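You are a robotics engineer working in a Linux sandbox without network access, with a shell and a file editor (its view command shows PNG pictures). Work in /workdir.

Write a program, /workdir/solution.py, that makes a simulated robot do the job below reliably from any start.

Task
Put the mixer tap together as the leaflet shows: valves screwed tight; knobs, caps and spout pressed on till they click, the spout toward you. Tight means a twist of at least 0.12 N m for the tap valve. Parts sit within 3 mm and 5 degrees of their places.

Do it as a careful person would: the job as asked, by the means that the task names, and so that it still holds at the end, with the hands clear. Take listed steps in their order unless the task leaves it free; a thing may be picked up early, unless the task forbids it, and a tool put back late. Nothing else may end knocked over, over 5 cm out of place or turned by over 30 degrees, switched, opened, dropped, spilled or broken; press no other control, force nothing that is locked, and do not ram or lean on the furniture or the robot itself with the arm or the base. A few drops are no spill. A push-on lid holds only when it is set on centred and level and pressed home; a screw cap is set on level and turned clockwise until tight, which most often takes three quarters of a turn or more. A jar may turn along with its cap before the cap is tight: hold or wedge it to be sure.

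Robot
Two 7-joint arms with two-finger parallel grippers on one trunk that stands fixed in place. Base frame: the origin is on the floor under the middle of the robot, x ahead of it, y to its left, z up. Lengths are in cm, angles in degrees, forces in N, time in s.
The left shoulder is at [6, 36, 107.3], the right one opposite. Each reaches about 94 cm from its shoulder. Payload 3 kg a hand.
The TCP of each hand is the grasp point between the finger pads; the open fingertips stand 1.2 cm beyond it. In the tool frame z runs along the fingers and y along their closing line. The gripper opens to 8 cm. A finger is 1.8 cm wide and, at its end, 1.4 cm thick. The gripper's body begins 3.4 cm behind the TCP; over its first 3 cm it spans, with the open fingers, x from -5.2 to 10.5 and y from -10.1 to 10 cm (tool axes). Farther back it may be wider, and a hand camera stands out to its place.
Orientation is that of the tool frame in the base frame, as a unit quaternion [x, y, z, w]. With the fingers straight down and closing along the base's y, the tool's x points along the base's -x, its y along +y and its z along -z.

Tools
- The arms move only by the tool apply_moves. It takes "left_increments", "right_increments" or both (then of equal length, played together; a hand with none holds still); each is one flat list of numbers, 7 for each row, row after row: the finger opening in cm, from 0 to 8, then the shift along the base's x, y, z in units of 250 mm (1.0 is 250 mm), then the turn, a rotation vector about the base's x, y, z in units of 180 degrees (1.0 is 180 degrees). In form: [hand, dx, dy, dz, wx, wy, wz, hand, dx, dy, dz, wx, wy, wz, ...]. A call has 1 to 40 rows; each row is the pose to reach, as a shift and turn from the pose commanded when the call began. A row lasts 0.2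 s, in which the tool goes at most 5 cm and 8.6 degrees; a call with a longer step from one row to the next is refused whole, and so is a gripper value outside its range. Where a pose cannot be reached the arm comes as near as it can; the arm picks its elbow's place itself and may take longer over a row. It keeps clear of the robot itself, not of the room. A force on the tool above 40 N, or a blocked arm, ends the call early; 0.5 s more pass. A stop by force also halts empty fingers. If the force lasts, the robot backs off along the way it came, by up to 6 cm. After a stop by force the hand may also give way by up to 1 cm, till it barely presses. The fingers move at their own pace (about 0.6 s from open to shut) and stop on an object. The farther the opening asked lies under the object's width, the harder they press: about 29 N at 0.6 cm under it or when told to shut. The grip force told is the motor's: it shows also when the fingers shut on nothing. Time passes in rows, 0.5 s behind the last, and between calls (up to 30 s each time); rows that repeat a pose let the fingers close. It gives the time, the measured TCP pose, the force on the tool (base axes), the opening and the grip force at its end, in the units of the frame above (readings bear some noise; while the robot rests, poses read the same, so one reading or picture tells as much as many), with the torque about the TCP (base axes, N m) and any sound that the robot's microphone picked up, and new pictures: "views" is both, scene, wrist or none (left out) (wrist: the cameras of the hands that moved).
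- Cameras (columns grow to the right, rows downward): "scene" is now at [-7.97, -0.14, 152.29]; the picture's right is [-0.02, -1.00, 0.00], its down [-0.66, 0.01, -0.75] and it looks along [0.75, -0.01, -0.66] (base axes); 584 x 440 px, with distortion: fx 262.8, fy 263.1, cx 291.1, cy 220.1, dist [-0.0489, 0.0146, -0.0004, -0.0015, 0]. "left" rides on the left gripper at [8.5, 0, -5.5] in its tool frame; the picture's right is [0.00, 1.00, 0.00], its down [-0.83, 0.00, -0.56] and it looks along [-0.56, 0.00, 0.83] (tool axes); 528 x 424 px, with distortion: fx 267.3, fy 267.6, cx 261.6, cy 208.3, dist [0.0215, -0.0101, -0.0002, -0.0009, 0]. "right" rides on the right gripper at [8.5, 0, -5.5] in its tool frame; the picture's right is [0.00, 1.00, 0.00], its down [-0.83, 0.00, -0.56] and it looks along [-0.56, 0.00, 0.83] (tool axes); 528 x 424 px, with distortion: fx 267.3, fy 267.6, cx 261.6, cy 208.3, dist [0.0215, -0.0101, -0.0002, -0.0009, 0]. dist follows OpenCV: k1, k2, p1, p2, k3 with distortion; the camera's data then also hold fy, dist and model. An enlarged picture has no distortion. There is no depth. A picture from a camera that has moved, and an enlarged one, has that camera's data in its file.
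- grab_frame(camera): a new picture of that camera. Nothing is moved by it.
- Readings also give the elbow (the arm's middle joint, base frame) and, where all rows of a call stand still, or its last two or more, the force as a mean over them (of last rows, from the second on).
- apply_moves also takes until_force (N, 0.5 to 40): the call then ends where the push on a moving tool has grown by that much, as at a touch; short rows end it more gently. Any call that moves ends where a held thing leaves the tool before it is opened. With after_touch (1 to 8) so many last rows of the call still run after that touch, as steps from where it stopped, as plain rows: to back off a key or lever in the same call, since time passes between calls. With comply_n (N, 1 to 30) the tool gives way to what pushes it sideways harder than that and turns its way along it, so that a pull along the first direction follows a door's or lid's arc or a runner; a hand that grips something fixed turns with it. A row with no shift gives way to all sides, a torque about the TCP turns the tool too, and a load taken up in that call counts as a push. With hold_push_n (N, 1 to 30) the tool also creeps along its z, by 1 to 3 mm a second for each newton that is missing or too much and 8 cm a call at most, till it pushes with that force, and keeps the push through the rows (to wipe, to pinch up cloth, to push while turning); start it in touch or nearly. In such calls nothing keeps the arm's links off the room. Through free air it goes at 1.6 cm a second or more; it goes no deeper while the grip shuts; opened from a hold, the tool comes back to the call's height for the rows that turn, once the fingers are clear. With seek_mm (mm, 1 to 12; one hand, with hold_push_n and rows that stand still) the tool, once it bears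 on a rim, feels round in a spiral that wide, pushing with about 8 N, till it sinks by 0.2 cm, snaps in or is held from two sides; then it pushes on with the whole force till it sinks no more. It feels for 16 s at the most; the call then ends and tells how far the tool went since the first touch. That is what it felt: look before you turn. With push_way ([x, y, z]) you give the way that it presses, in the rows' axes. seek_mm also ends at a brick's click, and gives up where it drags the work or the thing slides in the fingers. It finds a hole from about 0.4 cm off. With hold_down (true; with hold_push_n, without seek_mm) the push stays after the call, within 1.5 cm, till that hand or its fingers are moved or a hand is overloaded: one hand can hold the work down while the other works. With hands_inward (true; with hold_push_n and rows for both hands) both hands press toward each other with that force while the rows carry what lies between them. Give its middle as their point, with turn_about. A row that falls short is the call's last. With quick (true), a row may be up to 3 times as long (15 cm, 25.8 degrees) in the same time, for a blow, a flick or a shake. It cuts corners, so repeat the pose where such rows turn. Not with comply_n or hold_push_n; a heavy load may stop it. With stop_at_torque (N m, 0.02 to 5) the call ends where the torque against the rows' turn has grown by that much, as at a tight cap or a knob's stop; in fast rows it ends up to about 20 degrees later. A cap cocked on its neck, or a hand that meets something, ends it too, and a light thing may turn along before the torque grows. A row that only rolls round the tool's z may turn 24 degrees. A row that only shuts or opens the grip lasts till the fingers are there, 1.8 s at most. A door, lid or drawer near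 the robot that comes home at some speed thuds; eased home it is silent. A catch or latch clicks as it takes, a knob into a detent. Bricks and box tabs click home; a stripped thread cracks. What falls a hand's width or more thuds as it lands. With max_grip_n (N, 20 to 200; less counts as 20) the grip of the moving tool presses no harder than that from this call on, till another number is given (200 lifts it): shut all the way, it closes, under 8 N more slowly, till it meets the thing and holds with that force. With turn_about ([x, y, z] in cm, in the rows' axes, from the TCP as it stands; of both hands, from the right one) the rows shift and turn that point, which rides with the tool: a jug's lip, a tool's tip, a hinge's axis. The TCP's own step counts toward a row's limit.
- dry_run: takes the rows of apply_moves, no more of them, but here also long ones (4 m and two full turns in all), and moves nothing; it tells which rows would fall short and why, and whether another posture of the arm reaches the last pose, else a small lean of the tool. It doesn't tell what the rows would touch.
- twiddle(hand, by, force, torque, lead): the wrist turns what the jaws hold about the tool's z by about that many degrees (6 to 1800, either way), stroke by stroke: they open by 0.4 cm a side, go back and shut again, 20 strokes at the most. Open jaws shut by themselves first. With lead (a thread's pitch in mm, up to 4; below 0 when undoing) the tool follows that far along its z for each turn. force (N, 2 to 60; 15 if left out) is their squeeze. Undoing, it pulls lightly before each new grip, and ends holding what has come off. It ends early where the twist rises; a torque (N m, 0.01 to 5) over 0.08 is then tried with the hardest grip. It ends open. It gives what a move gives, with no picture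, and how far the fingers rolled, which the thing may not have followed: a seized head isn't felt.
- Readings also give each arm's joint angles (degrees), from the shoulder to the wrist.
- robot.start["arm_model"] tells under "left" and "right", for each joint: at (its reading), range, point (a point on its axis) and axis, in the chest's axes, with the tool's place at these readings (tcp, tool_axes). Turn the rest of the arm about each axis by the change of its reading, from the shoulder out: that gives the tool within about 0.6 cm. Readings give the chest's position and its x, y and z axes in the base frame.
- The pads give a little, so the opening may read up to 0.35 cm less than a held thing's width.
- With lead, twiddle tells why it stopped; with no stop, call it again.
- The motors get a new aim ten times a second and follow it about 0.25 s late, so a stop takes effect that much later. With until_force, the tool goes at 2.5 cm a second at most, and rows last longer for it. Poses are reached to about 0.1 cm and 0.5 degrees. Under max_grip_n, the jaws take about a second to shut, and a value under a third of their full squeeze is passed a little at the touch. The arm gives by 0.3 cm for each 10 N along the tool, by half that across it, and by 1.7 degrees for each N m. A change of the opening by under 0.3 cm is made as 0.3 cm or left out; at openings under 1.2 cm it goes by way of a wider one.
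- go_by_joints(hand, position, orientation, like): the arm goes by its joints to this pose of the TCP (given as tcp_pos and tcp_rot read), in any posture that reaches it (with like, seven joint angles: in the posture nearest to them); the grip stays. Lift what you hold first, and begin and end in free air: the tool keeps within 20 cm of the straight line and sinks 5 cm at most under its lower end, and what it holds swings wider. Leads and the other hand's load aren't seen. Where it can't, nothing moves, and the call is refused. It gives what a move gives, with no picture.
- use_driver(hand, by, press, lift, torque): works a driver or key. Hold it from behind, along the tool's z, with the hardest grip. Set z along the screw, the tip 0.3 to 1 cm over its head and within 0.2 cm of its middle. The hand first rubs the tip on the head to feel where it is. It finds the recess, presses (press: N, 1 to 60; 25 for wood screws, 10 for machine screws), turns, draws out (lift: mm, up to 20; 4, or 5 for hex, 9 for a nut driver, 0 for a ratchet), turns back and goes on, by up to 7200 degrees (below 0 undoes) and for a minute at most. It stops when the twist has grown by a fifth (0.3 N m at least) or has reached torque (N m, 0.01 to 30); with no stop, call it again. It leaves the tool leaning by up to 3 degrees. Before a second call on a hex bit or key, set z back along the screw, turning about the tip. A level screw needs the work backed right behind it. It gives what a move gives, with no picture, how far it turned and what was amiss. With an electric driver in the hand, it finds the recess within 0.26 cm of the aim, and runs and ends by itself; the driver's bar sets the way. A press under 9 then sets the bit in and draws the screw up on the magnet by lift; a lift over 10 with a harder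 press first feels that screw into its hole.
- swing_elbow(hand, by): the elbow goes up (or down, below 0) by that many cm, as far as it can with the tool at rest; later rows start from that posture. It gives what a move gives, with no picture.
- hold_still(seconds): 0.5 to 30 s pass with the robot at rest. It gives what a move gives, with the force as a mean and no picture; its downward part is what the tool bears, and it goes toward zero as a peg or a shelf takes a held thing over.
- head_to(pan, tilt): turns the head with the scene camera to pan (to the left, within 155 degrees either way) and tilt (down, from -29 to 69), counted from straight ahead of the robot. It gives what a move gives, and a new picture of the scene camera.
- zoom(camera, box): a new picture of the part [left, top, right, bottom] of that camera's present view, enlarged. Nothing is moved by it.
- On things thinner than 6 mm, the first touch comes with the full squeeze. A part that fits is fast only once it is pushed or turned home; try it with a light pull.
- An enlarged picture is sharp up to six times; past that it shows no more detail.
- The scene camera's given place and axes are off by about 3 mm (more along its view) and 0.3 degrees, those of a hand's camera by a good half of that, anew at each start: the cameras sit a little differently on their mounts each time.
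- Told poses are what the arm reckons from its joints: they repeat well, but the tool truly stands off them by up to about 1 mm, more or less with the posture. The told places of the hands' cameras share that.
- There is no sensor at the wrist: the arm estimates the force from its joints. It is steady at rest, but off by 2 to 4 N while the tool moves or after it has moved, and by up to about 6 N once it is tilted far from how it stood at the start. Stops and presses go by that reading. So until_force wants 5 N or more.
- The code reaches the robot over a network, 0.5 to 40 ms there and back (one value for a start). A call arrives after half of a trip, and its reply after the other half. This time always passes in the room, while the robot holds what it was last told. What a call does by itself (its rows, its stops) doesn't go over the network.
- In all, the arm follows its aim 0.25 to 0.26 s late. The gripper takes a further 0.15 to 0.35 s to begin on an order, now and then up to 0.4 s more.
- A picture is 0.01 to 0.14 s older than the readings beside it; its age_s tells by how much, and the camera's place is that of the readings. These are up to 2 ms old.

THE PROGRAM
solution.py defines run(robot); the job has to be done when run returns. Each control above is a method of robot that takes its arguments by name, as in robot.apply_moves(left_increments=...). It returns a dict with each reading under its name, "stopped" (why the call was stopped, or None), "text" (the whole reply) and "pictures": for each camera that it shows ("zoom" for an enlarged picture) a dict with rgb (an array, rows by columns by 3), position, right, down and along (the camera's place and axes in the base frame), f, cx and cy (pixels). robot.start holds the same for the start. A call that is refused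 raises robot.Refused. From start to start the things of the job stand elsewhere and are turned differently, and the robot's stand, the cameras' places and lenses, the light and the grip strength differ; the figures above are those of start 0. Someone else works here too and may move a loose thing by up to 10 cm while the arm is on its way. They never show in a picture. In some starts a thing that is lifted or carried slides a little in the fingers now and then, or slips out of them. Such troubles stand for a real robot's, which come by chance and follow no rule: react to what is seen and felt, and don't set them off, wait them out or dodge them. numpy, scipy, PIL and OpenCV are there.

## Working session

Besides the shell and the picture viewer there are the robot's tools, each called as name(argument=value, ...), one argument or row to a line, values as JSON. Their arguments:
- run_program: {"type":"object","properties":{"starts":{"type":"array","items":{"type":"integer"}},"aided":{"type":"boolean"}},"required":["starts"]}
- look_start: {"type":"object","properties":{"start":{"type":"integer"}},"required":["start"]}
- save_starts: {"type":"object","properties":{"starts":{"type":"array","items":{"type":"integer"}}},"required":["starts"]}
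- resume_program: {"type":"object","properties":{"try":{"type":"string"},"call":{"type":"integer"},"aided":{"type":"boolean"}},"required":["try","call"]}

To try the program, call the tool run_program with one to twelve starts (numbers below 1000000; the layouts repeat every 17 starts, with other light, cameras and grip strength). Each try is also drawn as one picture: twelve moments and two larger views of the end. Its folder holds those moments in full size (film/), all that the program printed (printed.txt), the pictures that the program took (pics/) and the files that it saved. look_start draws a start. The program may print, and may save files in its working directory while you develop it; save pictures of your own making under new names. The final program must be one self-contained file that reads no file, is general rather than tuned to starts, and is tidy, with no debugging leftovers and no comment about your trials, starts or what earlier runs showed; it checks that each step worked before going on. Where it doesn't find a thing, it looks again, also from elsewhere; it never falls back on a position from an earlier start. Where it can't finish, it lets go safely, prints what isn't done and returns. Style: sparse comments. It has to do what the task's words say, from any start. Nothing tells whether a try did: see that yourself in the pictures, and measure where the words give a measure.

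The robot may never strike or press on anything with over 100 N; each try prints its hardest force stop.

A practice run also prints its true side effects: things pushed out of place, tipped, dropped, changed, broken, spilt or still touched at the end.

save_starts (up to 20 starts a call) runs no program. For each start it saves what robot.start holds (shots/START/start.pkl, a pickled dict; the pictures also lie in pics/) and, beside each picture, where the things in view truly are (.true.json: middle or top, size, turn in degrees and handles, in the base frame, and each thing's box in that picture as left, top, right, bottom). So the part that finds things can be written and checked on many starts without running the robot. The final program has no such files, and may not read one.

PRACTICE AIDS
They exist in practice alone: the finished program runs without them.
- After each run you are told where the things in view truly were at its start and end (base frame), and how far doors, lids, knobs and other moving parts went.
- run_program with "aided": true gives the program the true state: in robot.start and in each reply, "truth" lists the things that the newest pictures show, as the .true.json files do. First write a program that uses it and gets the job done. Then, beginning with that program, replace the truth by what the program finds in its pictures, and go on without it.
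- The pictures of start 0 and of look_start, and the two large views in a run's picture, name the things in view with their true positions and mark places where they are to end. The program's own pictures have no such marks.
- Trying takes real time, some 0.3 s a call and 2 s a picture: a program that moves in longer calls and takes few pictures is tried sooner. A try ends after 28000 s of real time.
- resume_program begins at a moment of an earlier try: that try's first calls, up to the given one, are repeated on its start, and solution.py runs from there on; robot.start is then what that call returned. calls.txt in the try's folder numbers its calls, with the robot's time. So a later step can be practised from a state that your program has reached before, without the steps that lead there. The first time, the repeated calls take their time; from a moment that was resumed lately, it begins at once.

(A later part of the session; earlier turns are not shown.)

View /workdir/runs/060_start126/film.png

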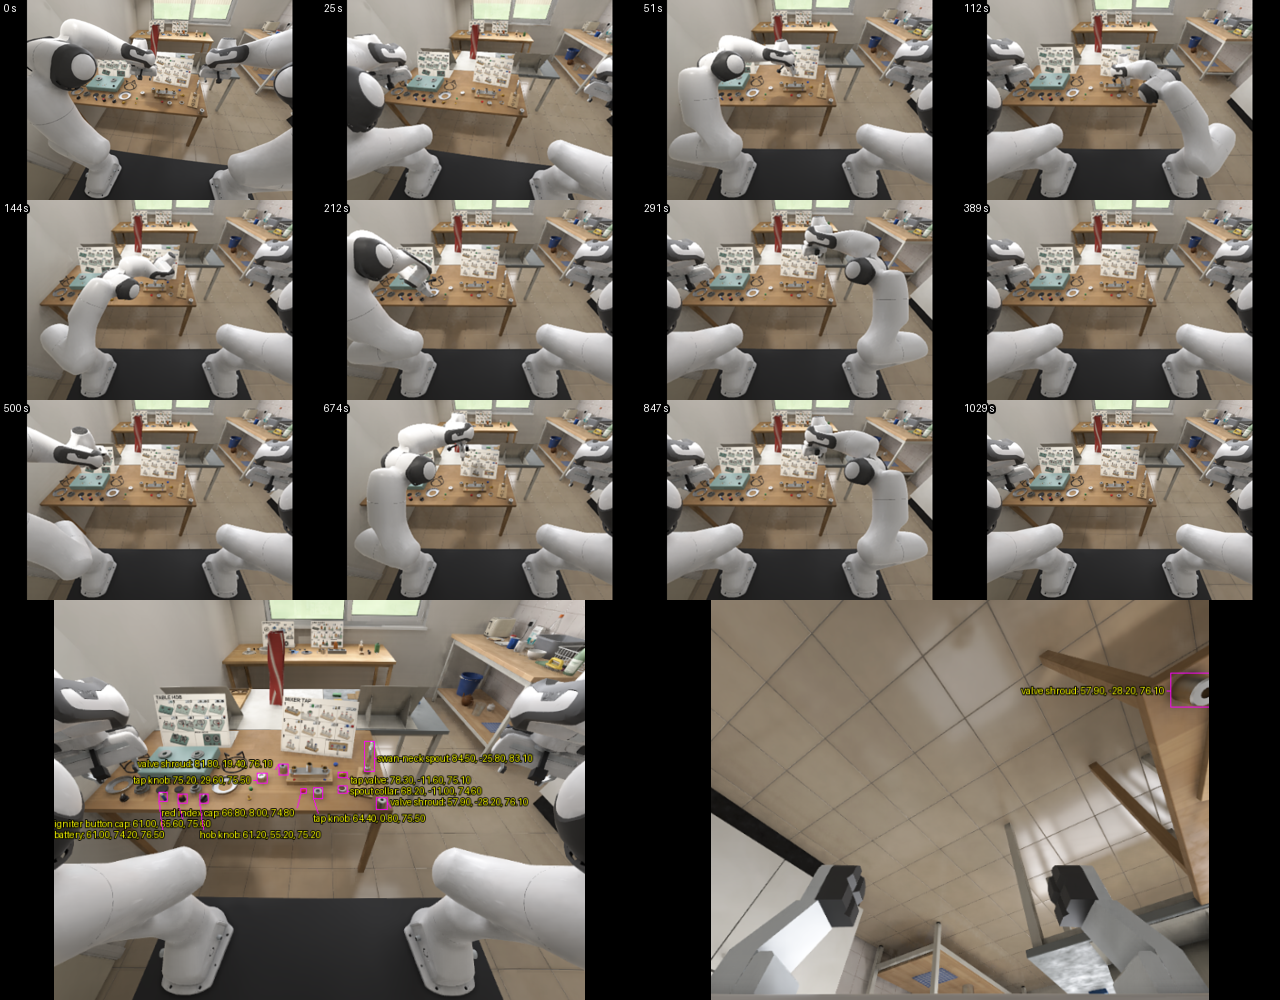

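```bash
cd /workdir && cat ps.py; for n in 076 080 095 097; do cat runs/060_start126/pics/${n}_zoom.json; echo; done; python ps.py runs/060_start126 70 100 0.7; ls runs/060_start126/film; sed -n 55,82p runs/060_start126/calls.txt
```

```text
import sys,glob,cv2,numpy as np
# ps.py run a b [scale]: sheet of the program's own pictures between two call numbers
run=sorted(glob.glob(f'/workdir/runs/{sys.argv[1]}*'))[0]; a,b=int(sys.argv[2]),int(sys.argv[3]); sc=float(sys.argv[4]) if len(sys.argv)>4 else .38
ims=[]
for f in sorted(glob.glob(f'{run}/pics/*zoom.png'),key=lambda f:int(f.split('/')[-1].split('_')[0])):
    n=int(f.split('/')[-1].split('_')[0])
    if a<=n<=b:
        t=cv2.resize(cv2.imread(f),(int(528*sc),int(425*sc)),interpolation=cv2.INTER_AREA); cv2.putText(t,str(n),(3,13),0,.45,(0,255,255),1,cv2.LINE_AA); ims.append(t)
nc=min(len(ims),int(1610/(528*sc)))
while len(ims)%nc: ims.append(0*ims[0])
cv2.imwrite('/workdir/tmp/a.png',np.vstack([np.hstack(ims[i:i+nc]) for i in range(0,len(ims),nc)])); print(len(ims))
{"position": [78.91, 5.99, 96.96], "right": [0.8681, -0.4962, 0.0033], "down": [-0.4902, -0.8567, 0.1609], "along": [-0.0771, -0.1413, -0.987], "f": 375.6, "cx": 263.4, "cy": 273.2, "age_s": 0.128}
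{"position": [55.1, 37.16, 84.29], "right": [-0.7821, 0.6232, 0.002], "down": [0.3978, 0.4968, 0.7713], "along": [0.4797, 0.604, -0.6364], "f": 792.6, "cx": 266.6, "cy": 275.3, "age_s": 0.128}
{"position": [61.07, 36.0, 97.03], "right": [-0.8668, -0.4987, 0.0042], "down": [-0.4914, 0.8555, 0.1631], "along": [-0.085, 0.1393, -0.9866], "f": 376.4, "cx": 264.2, "cy": 272.7, "age_s": 0.11}
{"position": [69.0, 27.98, 97.02], "right": [-1.0, 0.0007, -0.0058], "down": [-0.0002, 0.987, 0.1607], "along": [0.0058, 0.1607, -0.987], "f": 376.8, "cx": 262.0, "cy": 270.9, "age_s": 0.115}
00_0s.png
01_25s.png
02_51s.png
03_112s.png
04_144s.png
05_212s.png
06_291s.png
07_389s.png
08_500s.png
09_674s.png
10_847s.png
11_1029s.png
55 132.8 s apply_moves
56 135.3 s apply_moves
57 136.9 s apply_moves
58 137.8 s apply_moves
59 143.8 s apply_moves
60 143.8 s zoom
61 170.4 s apply_moves
62 172.4 s apply_moves
63 172.4 s zoom
64 174.5 s apply_moves
65 177.3 s apply_moves
66 179.2 s apply_moves
67 180.4 s apply_moves
68 181.5 s apply_moves
69 201.0 s apply_moves
70 202.5 s apply_moves
71 203.9 s apply_moves
72 206.9 s apply_moves
73 209.2 s go_by_joints
74 211.8 s apply_moves
75 211.8 s zoom
76 215.6 s apply_moves
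77 215.6 s zoom
78 218.7 s apply_moves
79 221.3 s go_by_joints
80 222.9 s apply_moves
81 223.9 s head_to
82 224.0 s zoomTraceback (most recent call last):
  File "/workdir/ps.py", line 3, in <module>
    run=sorted(glob.glob(f'/workdir/runs/{sys.argv[1]}*'))[0]; a,b=int(sys.argv[2]),int(sys.argv[3]); sc=float(sys.argv[4]) if len(sys.argv)>4 else .38
        ~~~~~~~~~~~~~~~~~~~~~~~~~~~~~~~~~~~~~~~~~~~~~~~~~~^^^
IndexError: list index out of range
```

View /workdir/tmp/a.png

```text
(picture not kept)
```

```bash
cd /workdir && cat src/70_plan.py
```

```text
# ---------------------------------------------------------------- planning

Way = namedtuple("Way", "cost action hand grip tool")
HOVER, ASTRIDE = 6.0, 5.6
RELAY, HAND_OVER, HOPELESS = 8.0, 12.0, 90.0


def cheapest(ways):
    return min(ways, key=lambda way: way.cost, default=Way(np.inf, None, None, None, None))


class Planner:
    """Chooses the hands, grips and detours that bring one thing to its place."""

    def __init__(self, bench, hands, step, thing):
        self.bench, self.hands, self.step, self.thing, self.kind = bench, hands, step, thing, step.kind
        self.here, self.there = bench.relief(thing), bench.relief(thing, step.post)
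        self.fits, self.spared = {}, {}

    def ways(self, action, hand, grip, poses, relief, hover=HOVER):
        """For each pose of the part the best way to have it there with this grip."""
        turns = spins(self.kind, poses[0])
        tools = [pose @ spin @ grip.pose for pose in poses for spin in turns]
        slack = 0.3 * Z * leaning(self.kind, poses[0])
        cost = hand.rate([tool + slack for tool in tools], grip.wide, relief, hover)
        if poses[0] is self.thing.pose:
            cost += [8 * self.bench.over_ridge(self.thing, tool) + 20 * self.thing.blocks(tool) for tool in tools]
        eyes = np.array([tool.apply(CAMERA.p) + hover * Z for tool in tools])
        aims = np.repeat([pose.apply(self.kind.middle) for pose in poses], len(turns), axis=0)
        sights = aims[:, None] + np.linspace(0.2, 0.8, 15)[:, None] * (eyes - aims)[:, None]
        cost = (cost + 6 * (relief.gap(sights) < 0.5)).reshape(len(poses), -1)
        return [Way(row.min(), action, hand, grip, tools[i * len(turns) + row.argmin()]) for i, row in enumerate(cost)]

    def direct(self, hand, grip):
        if (hand, grip) not in self.fits:
            height, way = self.bench.release_height(self.step, grip), cheapest([])
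            if height <= self.step.high and grip.tilt <= {VALVE: 8, SPOUT: 85, INSERT: 85}.get(self.kind, 50):
                goal = self.bench.goal(self.step, height)
                way = self.ways("fit", hand, grip, [goal], self.there, self.step.clear + 2.5 - height)[0]
            self.fits[hand, grip] = way._replace(cost=way.cost + grip.cost)
        return self.fits[hand, grip]

    def handed(self, hand, grip):
        other, ways = self.hands[hand is self.hands[0]], []
        for second in top_grips(self.kind):
            cost = HAND_OVER + self.direct(other, second).cost
            for a in (0,) if self.kind is SPOUT else (0, 90, 180, 270) if cost < HOPELESS else ():
                spun = Grip(self.kind, Pose(0 * Z, turn(Z, a)) @ second.pose)
                gap = hand_gap(grip, spun)
                if gap > 0.1:
                    ways.append(Way(cost + cramp(gap), "hand over", other, spun, None))
        return cheapest(ways)

    def finish(self, hand, grip):
        if grip.rough:
            return cheapest([])
        way = self.direct(hand, grip)
        return way if way.cost < HAND_OVER else cheapest([way, self.handed(hand, grip)])

    def takes(self, poses):
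        """For each pose, all ways to pick the part up there."""
        columns = [self.ways("pick", hand, grip, poses, self.here)
                   for hand in self.hands for grip in grips_on(self.kind, poses[0])]
        return [[way._replace(cost=way.cost + way.grip.cost) for way in row if way.cost < HOPELESS]
                for row in zip(*columns)]

    def awkward(self, hand, tries):
        """Cost, tool pose and opening for rows of heading, tilt, roll, shifts along x and y, and depth."""
        kind, pose, ring = self.kind, self.thing.pose, self.kind.shape is O_RING
        skin = pose.apply(kind.skin[::5])
        floor, height = skin[:, 2].min(), np.ptp(skin[:, 2])
        lowest, on_end, level = kind.tips if upright(pose) else 0.15, abs(pose.axis[2]) > 0.94, abs(pose.axis[2]) < 0.1
        tools, penalties = [], []
        for way, tilt, roll, ahead, side, share in tries:
            askew = 90 if on_end else angle(heading(way + 90), pose.axis * [1, 1, 0])
            askew = min(askew, 180 - askew)
            highest = height - 0.6 if on_end else 0.3 if not level else 0.7 * height if askew < 15 else height / 2 - 0.4
            highest = max(highest, lowest)
            centre = pose.apply(kind.middle if askew < 15 or kind is not VALVE else 1.4 * Z)
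            tool = from_above(lowest + share * (highest - lowest), tilt)
            ahead *= 0.45 if (abs(tilt) < 15 or ahead * tilt < 0) and not ring else 0.15
            roll *= not ring
            side *= (3.6 - kind.shape.radius) * (upright(pose) and height < 1.5 * kind.shape.radius)
            tools.append(Pose([*centre[:2], floor], turn(Z, way)) @
                         (about(tool, tool.p, turn(X, roll)) + [ahead, side, 0]))
            penalties.append(abs(tilt) / 14 + abs(roll) / 2.5 + 8 * abs(ahead) + 2.5 * abs(side) +
                             1.5 * share * (highest - lowest) +
                             np.interp(askew, [10, 16, 44, 52, 90], [6, 200, 200, 5, 0]))
        pos, rot = np.array([t.p for t in tools]), np.array([t.r for t in tools])
        local = (skin - pos[:, None]) @ rot
        between = (np.abs(local[..., 0]) < 1.6) & (local[..., 2] < 1.8)
        openings = 2 * np.where(between, np.abs(local[..., 1]), 0).max(1) + 0.8
        room = np.concatenate([self.here.room(pos[k], rot[k], FINE_SKIN + openings[k, None, None] / 2 * FINE_SPREAD)
                               for k in np.array_split(np.arange(len(pos)), len(pos) // 30)])
        beyond = np.maximum(hand.arm.overreach(pos, rot), 0) + np.maximum(openings - 8, 0)
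        grazing = 50 - 200 * room
        return np.where(room < 0, grazing, cramp(room)) + penalties + 100 * beyond, tools, openings

    def wedged(self, hand):
        """Searches at random for a way to a part that the usual grips can't get at."""
        if norm((self.thing.middle - hand.arm.shoulder)[:2]) > 92:
            return cheapest([])
        random = np.random.default_rng(0)
        low, high = np.array([[-20, -50, -12, -1, -1, 0], [380, 50, 12, 1, 1, 1]])
        tries = random.uniform(low, high, (900, 6))
        for spread in (0.1, 0.07, 0.05, 0.04, 0.03, 0.02, 0.01, 0):
            cost, tools, openings = self.awkward(hand, tries)
            best = np.argsort(cost)[:80]
            if spread < 0.06:
                cost[best] += np.minimum(hand.rate([tools[i] for i in best], 0, self.here, arm_only=True), 150)
                best = best[np.argsort(cost[best])]
            tries = np.repeat(tries[best[:20]], 15, axis=0)
            noise = spread * random.normal(size=tries.shape) * (np.arange(len(tries)) % 15 > 0)[:, None]
            tries = np.clip(tries + noise * (high - low) * [0.5, 1, 2, 3, 2, 2], low, high)
        tool, rough = tools[best[0]], not upright(self.thing.pose)
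        held = tool.inverse() @ self.thing.pose
        grip = Grip(self.kind, (held if rough else centred(self.kind, held)).inverse(), 4, rough)
        grip.wide = openings[best[0]]
        note("wedged", hand.name, cost[best[0]], tries[0], openings[best[0]])
        return Way(cost[best[0]] + grip.cost, "pick", hand, grip, tool)

    def tangled(self, hand):
        """Rough ways to take a fallen spout wherever its tube is free."""
        pose, ways = self.thing.pose, []
        grips = tube_grips(-pose.r[2])
        cost = np.concatenate([hand.rate([pose @ g for g in lot], 3.2, self.here) for lot in np.array_split(grips, 12)])
        cost += [4 + norm(g.p - SPOUT.middle) / 2 + angle((pose @ g).axis, -Z) / 15 for g in grips]
        for i in np.argsort(cost)[:200]:
            grip, tool = Grip(SPOUT, grips[i], rough=True), pose @ grips[i]
            gap = box_gap([*Gripper(grip.wide).fingers, *Gripper.PALM], grip.pose.local(SPOUT.skin))
            if len(ways) < 8 and gap > 0.4:
                ways.append(Way(cost[i] + 20 * self.thing.blocks(tool), "pick", hand, grip, tool))
        return ways

    def picks(self):
        ways = self.takes([self.thing.pose])[0]
        if cheapest(ways).cost > (60 if self.kind.shape is O_RING else 14) and self.kind is not SPOUT:
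            ways += [self.wedged(hand) for hand in self.hands]
        if self.kind is SPOUT and not upright(self.thing.pose):
            ways += [way for hand in self.hands for way in self.tangled(hand)]
        return sorted((way for way in ways if way.cost < HOPELESS), key=lambda way: way.cost)

    def spares(self, rest):
        """Poses in which the part may be set down on the way, and the cost from each of them on."""
        if rest is None:
            poses = [self.bench.goal(self.step, -1.56) @ Pose(0 * Z, turn(Z, a)) for a in range(0, 360, 30)]
        else:
            poses = [resting(self.kind, r) + spot for spot in self.bench.free_spots(self.thing, 10)
                     for r in turned(rest, 45)]
            skins = [pose.apply(self.kind.skin[::7]) + 0.4 * Z for pose in poses]
            poses = [p for p, skin in zip(poses, skins) if self.bench.on_table(skin) and self.here.gap(skin[None]) > 0]
        return poses, [min((way.cost + self.finish(way.hand, way.grip).cost for way in row), default=np.inf)
                       for row in (self.takes(poses) if poses else [])]

    def relayed(self, hand, grip):
        rest = self.kind.usual_rest
        if self.kind is SPOUT:
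            rest = min(SPOUT.rests, key=lambda r: (r @ grip.pose).axis[2]) if grip.rough or grip.tilt > 85 else None
        elif abs(grip.tilt - angle(rest.axis, Z)) > 50 or grip.rough:
            rest = self.kind.rest_near(angle(self.thing.pose.axis, Z))
        if rest not in self.spared:
            self.spared[rest] = self.spares(rest)
        poses, costs = self.spared[rest]
        if not poses:
            return cheapest([])
        if self.kind is SPOUT and grip.rough:
            closing = (rest @ grip.pose).r[:, 1]
            poses = [pose @ rest.inverse() @ SPOUT.laid(swing(closing, closing * [1, 1, 0]) @ rest.r) for pose in poses]
        lowest = (poses[0] @ grip.pose).apply(Gripper(grip.wide).skin()[:-len(PALM_SKIN)])[:, 2].min()
        lift = max(0, self.bench.table + 0.03 - lowest) * Z
        ways = self.ways("set down", hand, grip, [pose + lift for pose in poses], self.here)
        return cheapest(way._replace(cost=way.cost + RELAY + cost) for way, cost in zip(ways, costs))

    def needless(self, cost):
        return cost < RELAY + 4 + HAND_OVER * (not upright(self.thing.pose))

    def onward(self, hand, grip):
        """What to do next with the part in this hand."""
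        way = self.finish(hand, grip)
        return way if self.needless(way.cost) else cheapest([way, self.relayed(hand, grip)])

    def begin(self, follows=None):
        """How to pick the part up, with the cost of all that follows."""
        best, picks = cheapest([]), self.picks()
        for follow in follows or (self.finish, self.relayed):
            for way in picks:
                if way.cost < best.cost:
                    best = cheapest([best, way._replace(cost=way.cost + follow(way.hand, way.grip).cost)])
            if self.needless(best.cost):
                break
        return best

    def astride(self, middle, direction):
        """The best way to have the open jaws on either side of a ring, closing along a direction."""
        ways = []
        for hand, grip in itertools.product(self.hands, top_grips(self.kind)):
            offsets = np.array([0, 15, -15, 30, -30] * 2)
            headings = bearing(direction) + offsets + np.repeat([90, -90], 5)
            tools = [Pose(middle, turn(Z, a)) @ grip.pose for a in headings]
            cost = hand.rate(tools, ASTRIDE, self.there) + np.abs(offsets) / 5 + grip.cost
            ways.append(Way(cost.min(), "nudge", hand, grip, tools[cost.argmin()]))
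        return cheapest(ways)

    def meetings(self, giver, way):
        """Poses of the giving hand, low over bare table, at which the other can take the part; the best first."""
        held, taker = giver.load.held, way.hand
        heights = (20, 26) if self.kind is SPOUT else (12, 17, 22)
        tries = list(itertools.product(self.bench.free_spots(self.thing, 5), heights, (60, 90, 120, -60, -90, -120),
                                       (-85, -60, -45, 45, 60, 85), (0,) if self.kind is VALVE else (0, 45, -45, 90)))
        tools = [Pose(spot + height * Z, turn(Z, yaw) @ turn(Y, tilt) @ DOWN @ turn(Z, roll))
                 for spot, height, yaw, tilt, roll in tries]
        takes = [tool @ held @ way.grip.pose for tool in tools]
        cost = giver.rate(tools, giver.opening + 2, self.here, 0) + taker.rate(takes, way.grip.wide, self.here, 0)
        order = [i for i in np.argsort(cost)[:60] if cost[i] < HOPELESS]
        if not order:
            return []
        links = [hand.arm.links(hand.arm.solve(np.array([poses[i].p for i in order]),
                                               np.array([poses[i].r for i in order]))[0])[:, :6]
                 for hand, poses in ((giver, tools), (taker, takes))]
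        apart = np.linalg.norm(links[0][:, :, None] - links[1][:, None], axis=3).min((1, 2))
        cost = cost[order] + 2 * np.maximum(28 - apart, 0) + [tools[i].p[2] / 10 for i in order]
        return [tools[order[i]] for i in np.argsort(cost)]
```

```bash
cd /workdir && cat src/40_hand.py src/60_bench.py
```

```text
# ---------------------------------------------------------------- hands

DOWN, HIGH = np.diag([-1.0, 1.0, -1.0]), 110.0
CAMERA = Pose([8.5, 0, -5.5], unit(np.array([[0, 1, 0], [-0.827, 0, -0.562], [-0.562, 0, 0.827]])).T)


class Trouble(Exception):
    """A step didn't work out."""


class NotFound(Trouble):
    """A search of the whole table came to nothing."""


def pad_edges(opening):
    """The edges of the finger pads that the hand's camera sees."""
    pieces = []
    for side in (-1, 1):
        for a, b in (((0.87, 0.93, -0.5), (0.87, 0.93, 0.6)), ((0.87, 1.405, -0.5), (0.87, 1.405, 0.6)),
                     ((-0.87, 0.1, -0.59), (-0.87, 0.7, -0.59)), ((0.87, 0.1, -0.583), (0.87, 0.8, -0.583)),
                     ((0.75, 0.1, 1.02), (0.75, 1.1, 1.02))):
            pieces.append(segment(*((np.array([a, b]) + opening / 2 * Y) * [1, side, 1]), 0.07))
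    return joined(pieces)


def zoom_box(pic, camera, point, half):
    """The part of a camera's plain picture that spans half cm around the point."""
    rows, cols = pic["rgb"].shape[:2]
    v = camera.local(point)
    depth = max(v[2], 1.0)
    size = np.clip(pic["f"] * half / depth / rows, 1 / 12, 0.5) * np.array([cols, rows])
    middle = np.clip(pic["f"] * v[:2] / depth + [pic["cx"], pic["cy"]], size, [cols, rows] - size)
    return [float(c) for c in np.concatenate([middle - size, middle + size])]


def rows_through(poses, step):
    """Poses no more than a row apart along straight lines through the given ones."""
    rows = []
    for a, b in zip(poses, poses[1:]):
        w = rotvec(b.r @ a.r.T)
        count = int(np.ceil(max(1, norm(b.p - a.p) / step, norm(w) / 7.6)))
        rows += [Pose(a.p + s * (b.p - a.p), from_rotvec(s * w) @ a.r) for s in np.arange(1, count + 1) / count]
    return rows


class Hand:
    def __init__(self, robot, readings, name):
        self.robot, self.readings, self.name = robot, readings, name
        self.arm = Arm(robot.start, name)
        self.lens = robot.start["pictures"][name]
        self.mount = CAMERA
        self.grip = min(8.0, self.opening)
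        self.load = None
        self.least_opening = self.height_error = 0.0
        self.clicked = self.cramped = self.dropped = False

    def reading(self, key):
        return np.array(self.readings[f"{self.name}_{key}"], float)

    @property
    def pose(self):
        rot = Rotation.from_quat(self.reading("tcp_rot")).as_matrix()
        return Pose(self.reading("tcp_pos") - self.height_error * Z, rot)

    @property
    def joints(self):
        return self.reading("joint angles")

    @property
    def opening(self):
        return float(self.reading("opening"))

    def call(self, control, **arguments):
        reply = getattr(self.robot, control)(**arguments)
        self.readings.update(reply)
        if reply["stopped"] and "as was asked" not in reply["stopped"] or "heard" in reply["text"]: note("event", self.name, control, reply["stopped"], brief(reply), self.pose.p, self.opening)
        self.clicked |= bool(re.search(r"heard:.*(snap|click)", reply["text"]))
        self.dropped |= "left the tool" in reply["text"]
        return reply

    def move(self, rows, **options):
        return self.call("apply_moves", **{f"{self.name}_increments": np.ravel(rows).astype(float).tolist()}, **options)

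    def take_on(self, thing, held):
        """Notes what the jaws have closed on, and its pose in the tool's axes."""
        self.load, self.dropped, thing.held = thing, False, held
        self.least_opening = 0.25 if thing.rough else max(0.25, self.opening - 0.55)

    def play(self, poses, **options):
        """Runs through the poses, one to a row."""
        while True:
            start, rows = self.pose, []
            for pose in poses[:40]:
                w = rotvec(pose.r @ start.r.T)
                if norm(w) > 150:
                    break
                rows.append([self.grip, *((pose.p - start.p) / 25), *(w / 180)])
            reply = self.move(rows, **options)
            done, poses = poses[len(rows) - 1], poses[len(rows):]
            if reply["stopped"] or not poses or not self.at(done, 2):
                return reply
            poses = rows_through([self.pose, poses[0]], 4.5) + poses[1:]

    def line(self, goal, step=4.0, hold=1, **options):
        return self.play(rows_through([self.pose, goal], step) + [goal] * hold, **options)

    def jaws(self, opening, **options):
        self.grip = float(np.clip(opening, 0, 8))
        return self.move([[self.grip, 0, 0, 0, 0, 0, 0]] * 3, **options)

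    def ease(self, opening):
        """Narrows the jaws little by little."""
        self.grip = float(opening)
        steps = [*np.arange(opening, self.opening - 0.3, 0.4)[::-1], opening]
        self.move([[s, 0, 0, 0, 0, 0, 0] for s in steps])

    def shut(self, width):
        """Closes gently at first, since a quick touch flips a rubber seal."""
        if self.opening > width + 1.6:
            self.ease(width + 0.3)
        if self.jaws(0, max_grip_n=20)["stopped"]:
            self.jaws(0)
        self.jaws(0, max_grip_n=200)

    def descend(self, goal, force, step=2.0):
        """Goes straight down on the goal, unless it meets something."""
        drop = self.pose.p[2] - goal.p[2]
        heights = np.linspace(drop, 0, int(np.ceil(max(drop, 0.01) / step)) + 1)[1:]
        return self.play([goal + h * Z for h in (*heights, 0)], until_force=force)

    def land(self, goal):
        """Goes down on the goal, slowly at the end, and eases off if the fingertips rest on something."""
        rows = [goal + h * Z for h in (2, 1, 0.5, 0.25, 0.1, 0, 0)]
        if not self.play(rows, until_force=12)["stopped"] and self.pose.p[2] > goal.p[2] + 0.1:
            self.line(self.pose + (self.pose.p[2] - goal.p[2]) * Z)

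    def route(self, goal, roll):
        """An odd number of poses that sweep round the shoulder to the goal, with roughly this roll."""
        start, shoulder = self.pose, self.arm.shoulder
        lean = rotvec(swing(start.axis, goal.axis))
        roll += wrap(twist(start.r, goal.r) - roll)
        ends = np.array([[bearing(p - shoulder), norm((p - shoulder)[:2]), p[2]] for p in (start.p, goal.p)])
        length = np.hypot(np.radians(np.ptp(ends[:, 0])) * ends[:, 1].max(), np.ptp(ends[:, 1]))
        rows = int(np.ceil(max(1, length / self.stride, np.hypot(roll, norm(lean)) / 7.4)))
        sweep = []
        for s in np.linspace(0, 1, 2 * rows + 1):
            way, radius, height = ends[0] + s * (ends[1] - ends[0])
            rot = from_rotvec(s * lean) @ start.r @ turn(Z, s * roll)
            sweep.append(Pose([*(shoulder + radius * heading(way))[:2], height], rot))
        return sweep

    @property
    def stride(self):
        return 3.0 if self.load else 3.9

    def skin(self):
        skin = Gripper(max(self.opening, self.grip)).skin()
        return skin if self.load is None else np.vstack([skin, self.load.held.apply(self.load.kind.skin[::3])])

    def rate(self, poses, opening, relief, hover=6.0, arm_only=False):
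        """The cost of each tool pose in room, strain and turning; infinite out of reach."""
        pos, rot = np.array([p.p for p in poses]), np.array([p.r for p in poses])
        cost = np.full(len(poses), np.inf)
        near = np.flatnonzero(self.arm.overreach(pos, rot) < 0.5)
        if len(near):
            q, reached = self.arm.solve(pos[near], rot[near])
            near, q = near[reached], q[reached]
        if len(near):
            high, reached = self.arm.solve(pos[near] + hover * Z, rot[near], q)
            near, q, high = near[reached], q[reached], high[reached]
        if len(near):
            spare = np.minimum(np.minimum(q, high) - self.arm.low, self.arm.high - np.maximum(q, high))
            strain = (np.maximum(0, 1 - spare / 14) ** 2) @ [4, 4, 4, 3, 4, 4, 6] + (q[:, 2] / 30) ** 2
            turning = np.abs(q[:, 6] - self.joints[6]) / 300
            room = self.arm.room(q, relief)
            if not arm_only:
                room = np.minimum(room, relief.room(pos[near], rot[near], Gripper(opening).skin()))
            cost[near] = strain + turning + cramp(room)
        return cost

    def plot(self, goal, relief, unwind=True):
        """The lowest sweep to the goal that clears the relief, and the postures along it."""
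        posture, reached = self.arm.solve(goal.p[None], goal.r[None])
        if not reached[0]:
            raise Trouble(f"out of the {self.name} arm's reach")
        sweep = self.route(goal, self.arm.roll_between(self.joints, posture[0]) if unwind else 0)
        levels = (min if self.load else max)(goal.p[2], self.pose.p[2]) + np.array([0, 2, 4, 6, 8, 11, 14, 19, 25])
        guess, options = np.linspace(self.joints, posture[0], len(sweep)).repeat(len(levels), 0), []
        for drawn_in in (False, True):
            poses = [self.arm.within_reach(Pose([*s.p[:2], level], s.r), level if drawn_in else s.p[2])
                     for s in sweep for level in levels]
            pos, rot = np.array([p.p for p in poses]), np.array([p.r for p in poses])
            q = self.arm.solve(pos, rot, guess)[0]
            room = np.minimum(relief.room(pos, rot, self.skin()), self.arm.room(q, relief)).reshape(len(sweep), -1)
            lowest = np.argmax(room >= np.minimum(room.max(1, keepdims=True), 1.5 if len(sweep) > 3 else 0.5), axis=1)
            chosen = [i * len(levels) + lowest[max(i - 2, 0):i + 3].max() for i in range(0, len(sweep), 2)]
            options.append((room[1:-1].max(1).min(), [poses[i] for i in chosen], q[chosen]))
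            if options[-1][0] >= 1:
                break
        room, poses, q = max(options, key=lambda option: option[0])
        if room <= 0:
            raise Trouble(f"no free way for the {self.name} hand")
        return poses, q

    def follow(self, sweep, goal):
        rows = rows_through([self.pose, self.pose, *sweep, goal, goal], self.stride + 0.3)
        reply = self.play(rows)
        if reply["stopped"] or not self.at(goal, 1):
            note("travel", brief(reply), self.pose.p - goal.p, self.joints)
            if not (self.load and reply["stopped"]):
                last = np.argmin([norm(row.p - self.pose.p) + norm(row.r - self.pose.r) * 20 for row in rows])
                self.play(rows_through([self.pose, *rows[last::-1]], 4.2))
            self.cramped = not reply["stopped"]
            raise Trouble(f"the {self.name} hand didn't get there")

    def fly(self, goal, relief):
        """Goes by the joints, high over everything, to above the goal. This also puts the elbow back up."""
        ends = [self.arm.within_reach(Pose([*p.p[:2], max(p.p[2], HIGH)], p.r), HIGH - 3) for p in (self.pose, goal)]
        if not self.at(ends[0], 3):
            self.play(rows_through([self.pose, *self.plot(ends[0], relief, False)[0], ends[0]], 4.2))
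        posture, reached = self.arm.solve(ends[1].p[None], ends[1].r[None])
        q = np.linspace(self.joints, posture[0], 30)
        pos, rot = self.arm.forward(q)[:2]
        room = min(relief.room(pos, rot, self.skin()).min(), self.arm.room(q, relief).min())
        note("fly", self.name, reached[0], room, self.joints.round(), posture[0].round())
        if reached[0] and room >= 2:
            if abs(self.opening - self.grip) > 0.5 and not self.load:
                self.jaws(self.grip)
            with contextlib.suppress(self.robot.Refused):
                self.call("go_by_joints", hand=self.name, position=ends[1].p.tolist(),
                          orientation=Rotation.from_matrix(ends[1].r).as_quat().tolist(), like=posture[0].tolist())
                self.cramped = False
                note("flown", self.joints.round())

    def travel(self, goal, relief):
        """Goes to the goal. A sweep with the upper arm upright would twist the shoulder, so it goes by the joints."""
        sweep, q = self.plot(goal, relief)
        singular = np.abs(q[:, 1]).min() < 10 < np.ptp(q[:, 0] + q[:, 2])
        if self.cramped or self.droop > (50 if self.load else 20) or singular and not self.load:
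            self.fly(goal, relief)
            sweep, q = self.plot(goal, relief)
        self.follow(sweep, goal)

    @property
    def droop(self):
        """How far the elbow has swung from where the plans expect it."""
        return abs(self.joints[2] - self.arm.solve(self.pose.p[None], self.pose.r[None])[0][0, 2])

    def mind_forearm(self, goal, relief):
        if self.arm.room(self.joints[None], relief, goal.p - self.pose.p)[0] < 0.75 and self.droop > 8:
            self.cramped = True
            raise Trouble(f"the {self.name} forearm hangs too low")

    def at(self, goal, within):
        return norm(self.pose.p - goal.p) < within and norm(rotvec(self.pose.r @ goal.r.T)) < 3

    def seek(self):
        """Feels a jammed part into its hole."""
        reply = self.line(self.pose, hold=2, hold_push_n=9, seek_mm=2, push_way=[0, 0, -1])
        note("seek", brief(reply), self.pose.p, self.reading("wrist_force"))

    def press(self):
        """Pushes straight down, harder and harder; tells whether a part clicked."""
        for force in (18, 26, 30):
            if not self.clicked:
                reply = self.line(self.pose, hold=11, hold_push_n=force, push_way=[0, 0, -1], comply_n=4)
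                note("press", force, brief(reply), self.pose.p, self.reading("wrist_force"))
        return self.clicked

    def look(self, point, half):
        tool = self.pose
        camera = tool @ self.mount
        reply = self.robot.zoom(camera=self.name, box=zoom_box(self.lens, camera, point, half))
        view = View(reply["pictures"]["zoom"])
        view.pos, view.axes = camera.p, camera.r.T
        view.screens = [(tool, Gripper(self.opening))]
        return view

    def calibrate(self):
        """Finds how the camera sits on its mount from the pads, which it sees at two openings."""
        shots = []
        for opening, sides in ((7.0, (-1, 1)), (2.0, (0,))):
            self.jaws(opening)
            self.jaws(opening)
            for side in sides:
                view = self.look(self.pose.apply([0.1, side * (opening / 2 + 0.6), 0.15]), 1.5 if side else 2.2)
                view.pos, view.axes = CAMERA.p, CAMERA.r.T
                pts, tangents = pad_edges(self.opening)
                shown = view.inside(view.project(pts))
                shots.append((view, pts[shown], tangents[shown]))
        shifts = grid(0.6, 0.6, 0.6, step=0.04)
        votes = sum(view.support(pts[::3], tangents[::3], 5, shifts).sum(1) for view, pts, tangents in shots)
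        x = np.concatenate([shifts[np.argmax(votes)], np.zeros(3)])
        items = [(view, lambda y, p=pts, t=tangents: (Pose(y[:3], from_rotvec(y[3:])).apply(p), t))
                 for view, pts, tangents in shots]
        for reach in (12, 8, 5, 3, 3, 2):
            x = polish(items, x, [1, 1, 1, 0.2, 0.01, 0.2], reach)
        self.mount = Pose(x[:3], from_rotvec(x[3:])).inverse() @ CAMERA
        note("mount", self.name, x, pics=[(v, m(x)[0]) for v, m in items])
# ---------------------------------------------------------------- the bench

# A part's post, and its foot's height over the post's shoulder: clear of all, the lowest and the highest at
# which it is let go, and in the end.
Step = namedtuple("Step", "kind post clear low high home")

STEPS = [Step(INSERT, 0, 0.3, -0.6, -0.1, -4.0), Step(COLLAR, 0, 0.3, -4.0, -2.4, -4.2),
         *(Step(JUMPER, side, 0.3, -1.0, -0.3, -1.2) for side in (1, -1)),
         *(Step(SEAL, side, 1.7, 0.33, 0.6, 0) for side in (1, -1)), Step(RING, 0, 0.3, 0.1, 0.6, 0),
         *(Step(VALVE, side, 1.7, -0.1, 0.35, -0.3) for side in (1, -1)),
         *(Step(SHROUD, side, 4.2, -1.65, -0.8, -1.75) for side in (1, -1)),
         *(Step(KNOB, side, 4.2, 2.6, 3.05, 2.65) for side in (1, -1)),
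         Step(RED_CAP, 1, 5.75, 5.25, 5.58, 5.2), Step(BLUE_CAP, -1, 5.75, 5.25, 5.58, 5.2),
         Step(SPOUT, 0, 0.4, -1.65, -1.2, -1.72)]


def slab(length, width, top, corner=0.0):
    pts = grid(length, width, 0, step=0.25)
    beyond = np.maximum(np.abs(pts[:, :2]) - [length - corner, width - corner], 0)
    return pts[np.linalg.norm(beyond, axis=1) <= corner + 0.01] + top * Z


POSTS = {1: SIDE_POST, 0: CENTRE_POST, -1: SIDE_POST}
TAP_SKIN = np.vstack([slab(4.75, 11.5, BOARD), slab(2.5, 10.25, BODY, 2.5)])
RACK_SKIN = np.vstack([slab(11, 4.5, RACK) - 7.6 * X, slab(7, 0.5, RIDGE) - 10 * X, slab(2.25, 2.25, SOCKET, 2.25)])


class Thing:
    """A part, which is held, fitted by a step, or else loose. Its pose is None while it isn't known."""

    def __init__(self, kind):
        self.kind = kind
        self.pose = self.held = self.step = None
        self.rough = self.sighted = False
        self.misses, self.blocked, self.made_room = 0, [], []

    @property
    def loose(self):
        return self.held is None and self.step is None

    @property
    def middle(self):
        return self.pose.apply(self.kind.middle)

    def blocks(self, tool):
        """How often the hand has failed to get down to the thing in much this pose."""
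        return sum(norm(tool.p - b.p) < 2 and min(norm(tool.r - b.r), norm(tool.r - b.r @ turn(Z, 180))) < 0.6
                   for b in self.blocked)


def lies_on(kind, pose, thing):
    """Whether a part at this pose is a ring that lies on the thing, another loose ring."""
    offset = pose.apply(kind.middle) - thing.middle
    return kind.shape is thing.kind.shape is O_RING and thing.loose and norm(offset) < 2.5 and offset[2] > 0.2


class Bench:
    """What is known to stand on the table."""

    def __init__(self, tap):
        self.tap, self.table = tap, tap.p[2]
        self.things = [Thing(kind) for kind in KIT]
        self.rack = None
        self.clutter = Relief(self.table)
        self.spots, self.places = (tap.apply(grid(23, 45, 0, step=step)) for step in (0.39, 2))

    def post(self, side):
        return self.tap @ Pose(seat(side))

    def goal(self, step, height):
        """A part's pose on its post; the spout's outlet points to the side of the dots."""
        return self.post(step.post) @ Pose(height * Z, turn(Z, 180))

    def standing(self, without=None):
        return [t for t in self.things if t is not without and t.held is None and t.pose is not None]

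    def missing(self):
        return [t for t in self.things if t.loose and t.pose is None]

    def stack(self, side):
        return [t for t in self.things if t.step and t.step.post == side]

    def points(self, without=None, post=None):
        pts = [self.tap.apply(TAP_SKIN)] + [self.post(s).apply(POSTS[s].skin()) for s in POSTS if s != post]
        pts += [t.pose.apply(t.kind.skin) for t in self.standing(without) if t not in self.stack(post)]
        return np.vstack(pts + ([self.rack.apply(RACK_SKIN)] if self.rack else []))

    def relief(self, without=None, post=None):
        """What a hand has to keep clear of. A missing spout may stand in a rack that was moved, or in its post."""
        relief = Relief(self.table)
        relief.heights[:] = self.clutter.heights
        relief.add(self.points(without, post))
        if self.rack and self.things[-1] in self.missing():
            relief.add(self.rack.apply(slab(20, 20, SOCKET_FLOOR + 2 * SPOUT.middle[2], 20)))
            if all(t.step for t in self.things[:-1]):
                relief.add(self.post(0).apply(slab(10.5, 10.5, 2 * SPOUT.middle[2] - 1.5, 10.5)))
        return relief

    def screens(self, point, without=None):
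        """The things that may hide what lies at the point."""
        near = [t for t in self.standing(without) if norm((t.middle - point)[:2]) < 12]
        return [(self.tap, TAP)] + [(t.pose, t.kind.shape) for t in near]

    def release_height(self, step, grip):
        """How low the part can be brought before the hand meets what is on the post."""
        shoulder = self.post(step.post).p[2]
        rims = np.vstack([POSTS[step.post].profile] +
                         [t.kind.shape.profile + [0, t.pose.p[2] - shoulder] for t in self.stack(step.post)])
        pts = grip.pose.apply(Gripper(1.3 if step.kind.soft else grip.width).skin())
        over = np.linalg.norm(pts[:, None, :2], axis=2) < rims[:, 0] + 0.15
        margin = np.where(np.arange(len(pts)) < len(pts) - len(PALM_SKIN), 0.06, 0.4)
        return max(step.low, ((rims[:, 1] - (pts[:, 2] - margin)[:, None])[over]).max(initial=-99))

    def levels(self):
        """Spots on the table, and on the tops that a falling part may come to rest on."""
        board = grid(4.3, 11, 0, step=0.39)
        tops = [board[np.abs(board[:, 0]) > 2.7] + BOARD * Z, grid(2, 9, 0, step=0.39) + BODY * Z]
        rack = [self.rack.apply(grid(11, 4.3, 0, step=0.39) + [-7.6, 0, RACK])] if self.rack else []
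        return [self.spots] + [self.tap.apply(top) for top in tops] + rack

    def sightings(self, view, fallen):
        """Places at which the view may show missing things, as (merit, kind, pose), the best first."""
        view.screens.append((self.tap, TAP))
        kinds = dict.fromkeys(t.kind for t in self.missing())
        found = [(merit, kind, pose) for kind in kinds for merit, pose in find_parts(view, kind, self.levels(), fallen)]
        return sorted(found, key=lambda f: -f[0])

    def claimant(self, kind, pose):
        """The missing thing that a part at this pose would be, unless another is known to be there."""
        for thing in self.standing():
            apart = 3.4 if thing.kind.colour == kind.colour == "grey" and SPOUT not in (kind, thing.kind) else 1.4
            if norm(thing.middle - pose.apply(kind.middle)) < apart and not lies_on(kind, pose, thing):
                return None
        return next((t for t in self.missing() if t.kind is kind), None)

    def align_rack(self):
        """The spout stands at one end of the rack and points away from the rings."""
        spout = self.things[-1]
        if spout.loose and spout.pose and upright(spout.pose) and spout.pose.p[2] < self.table + 2:
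            rings = [t.pose.p for t in self.standing() if t.kind.shape is O_RING and t.loose
                     and t.pose.p[2] > self.table + 1.8 and norm((t.pose.p - spout.pose.p)[:2]) < 17]
            way = spout.pose.p - np.mean(rings, 0) if rings else spout.pose.r[:, 0]
            self.rack = Pose([*spout.pose.p[:2], self.table], turn(Z, bearing(way)))
            if angle(spout.pose.r[:, 0], self.rack.r[:, 0]) > 20:
                spout.pose = self.rack @ Pose(SOCKET_FLOOR * Z, turn(Y, 2))
            for ring in [t for t in self.things if t.kind.shape is O_RING and self.on_rack(t)]:
                ring.pose = Pose(ring.pose.p, swing(Z, ring.pose.axis) @ self.rack.r)

    def on_rack(self, thing):
        if not (self.rack and thing.loose and thing.pose):
            return False
        x, y, z = self.rack.local(thing.pose.p)
        if thing.kind is SPOUT:
            return abs(x) < 4 and abs(y) < 2 and z > 1 and upright(thing.pose)
        return thing.kind.shape is O_RING and -19 < x < 0 and abs(y) < 2 and z > 1.9 and thing.pose.axis[2] > 0.99

    def over_ridge(self, thing, tool):
        """Whether jaws that close on a racked ring reach over the ridge that it lies on."""
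        return (thing.kind.shape is O_RING and self.on_rack(thing)
                and abs(tool.r[:, 1] @ self.rack.r[:, 0]) > (0.12 if thing.kind.soft else 0.6))

    def shift_rack(self, shift):
        for thing in [t for t in self.things if self.on_rack(t)]:
            thing.pose += shift
        self.rack += shift

    def on_table(self, pts):
        return np.all(np.abs(self.tap.local(pts)[:, :2]) < [20, 35])

    def free_spots(self, without, count):
        """Bare places on the table between the robot and the tap, where a part may be set down."""
        relief = self.relief(without)
        spots = self.tap.apply(grid(15, 30, 0, step=1.5))
        gaps = relief.gap(spots[:, None] + np.vstack([circle(2), circle(4, 20)]) + 0.1 * Z)
        cost = np.maximum(np.hypot(spots[:, 0], np.abs(spots[:, 1]) + 36), 70) + 8 * (3 - gaps) + 50 * (gaps < 0)
        chosen = []
        for spot in spots[np.argsort(cost)][np.sort(cost) < 110]:
            if len(chosen) < count and all(norm(spot - other) > 7 for other in chosen):
                chosen.append(spot)
        return chosen
```

```bash
cd /workdir && python ps.py 060_start126 76 100 0.75; grep -vE "s (apply_moves|zoom|go_by_joints|head_to|twiddle)$" runs/060_start124/calls.txt | head; cat runs/060_start124/printed.txt; cat vf.py
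```

```text
4
The tap is assembled.
import sys,glob,cv2,numpy as np,re
# vf.py RUN: per start, the post as seen just before each valve and the spout go on, and the end view
rows=[]
for run in sorted(glob.glob(f'/workdir/runs/{sys.argv[1]}_*')):
    calls=[l.split() for l in open(run+'/calls.txt')]
    pics=sorted(glob.glob(run+'/pics/*zoom.png'),key=lambda f:int(f.split('/')[-1].split('_')[0]))
    zooms=[int(c[0]) for c in calls if c[3]=='zoom']
    off=len(zooms)-len(pics)
    tw=[int(c[0]) for c in calls if c[3]=='twiddle']
    tw=[t for i,t in enumerate(tw) if i==0 or t-tw[i-1]>8]
    sel=[]
    for t in tw[:2]+[zooms[-1]]:
        k=max(i for i,z in enumerate(zooms) if z<t)-off; sel.append(pics[k])
    sel.append(pics[-1])
    ims=[cv2.resize(cv2.imread(f),(264,212),interpolation=cv2.INTER_AREA) for f in sel]
    fs=sorted(glob.glob(run+'/film/*.png'))
    for f in fs[-2:]:
        im=cv2.imread(f); ims.append(cv2.resize(im,(280,212),interpolation=cv2.INTER_AREA))
    row=np.hstack(ims); cv2.putText(row,run.split('start')[-1],(3,16),0,.6,(0,255,255),2); rows.append(row); print(run,len(tw),off,[f.split('/')[-1] for f in fs[-2:]])
cv2.imwrite('/workdir/tmp/a.png',np.vstack(rows))
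```

View /workdir/tmp/a.png

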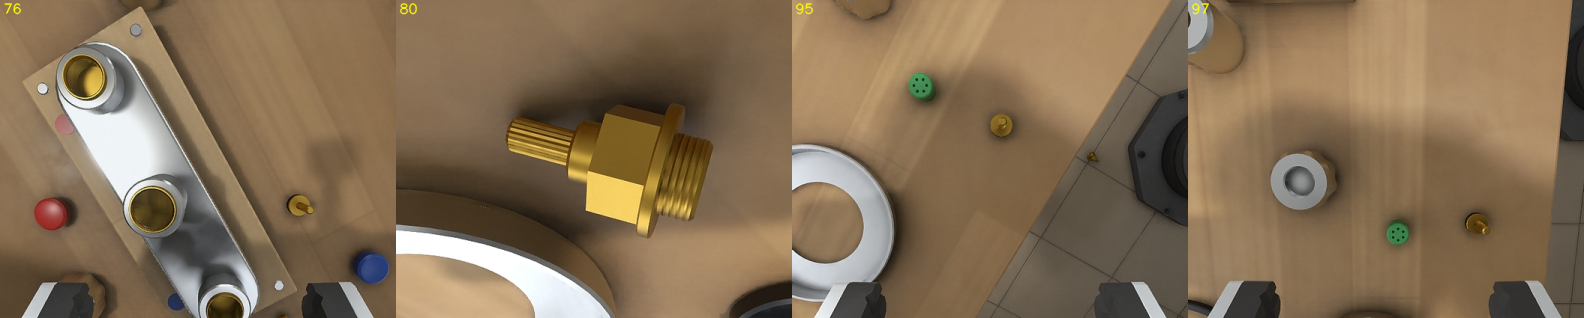

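```bash
cd /workdir && mv runs/060_start126 tmp/060_start126 && python vf.py 060; mv tmp/060_start126 runs/; cp tmp/a.png tmp/b.png; python ps.py 060_start124 60 700 0.25
```

```text
/workdir/runs/060_start124 2 0 ['10_1100s.png', '11_1274s.png']
/workdir/runs/060_start127 2 0 ['10_889s.png', '11_1061s.png']
/workdir/runs/060_start128 2 0 ['10_1311s.png', '11_1389s.png']
/workdir/runs/060_start129 2 0 ['10_1000s.png', '11_1203s.png']
/workdir/runs/060_start131 2 0 ['10_1144s.png', '11_1250s.png']
84
```

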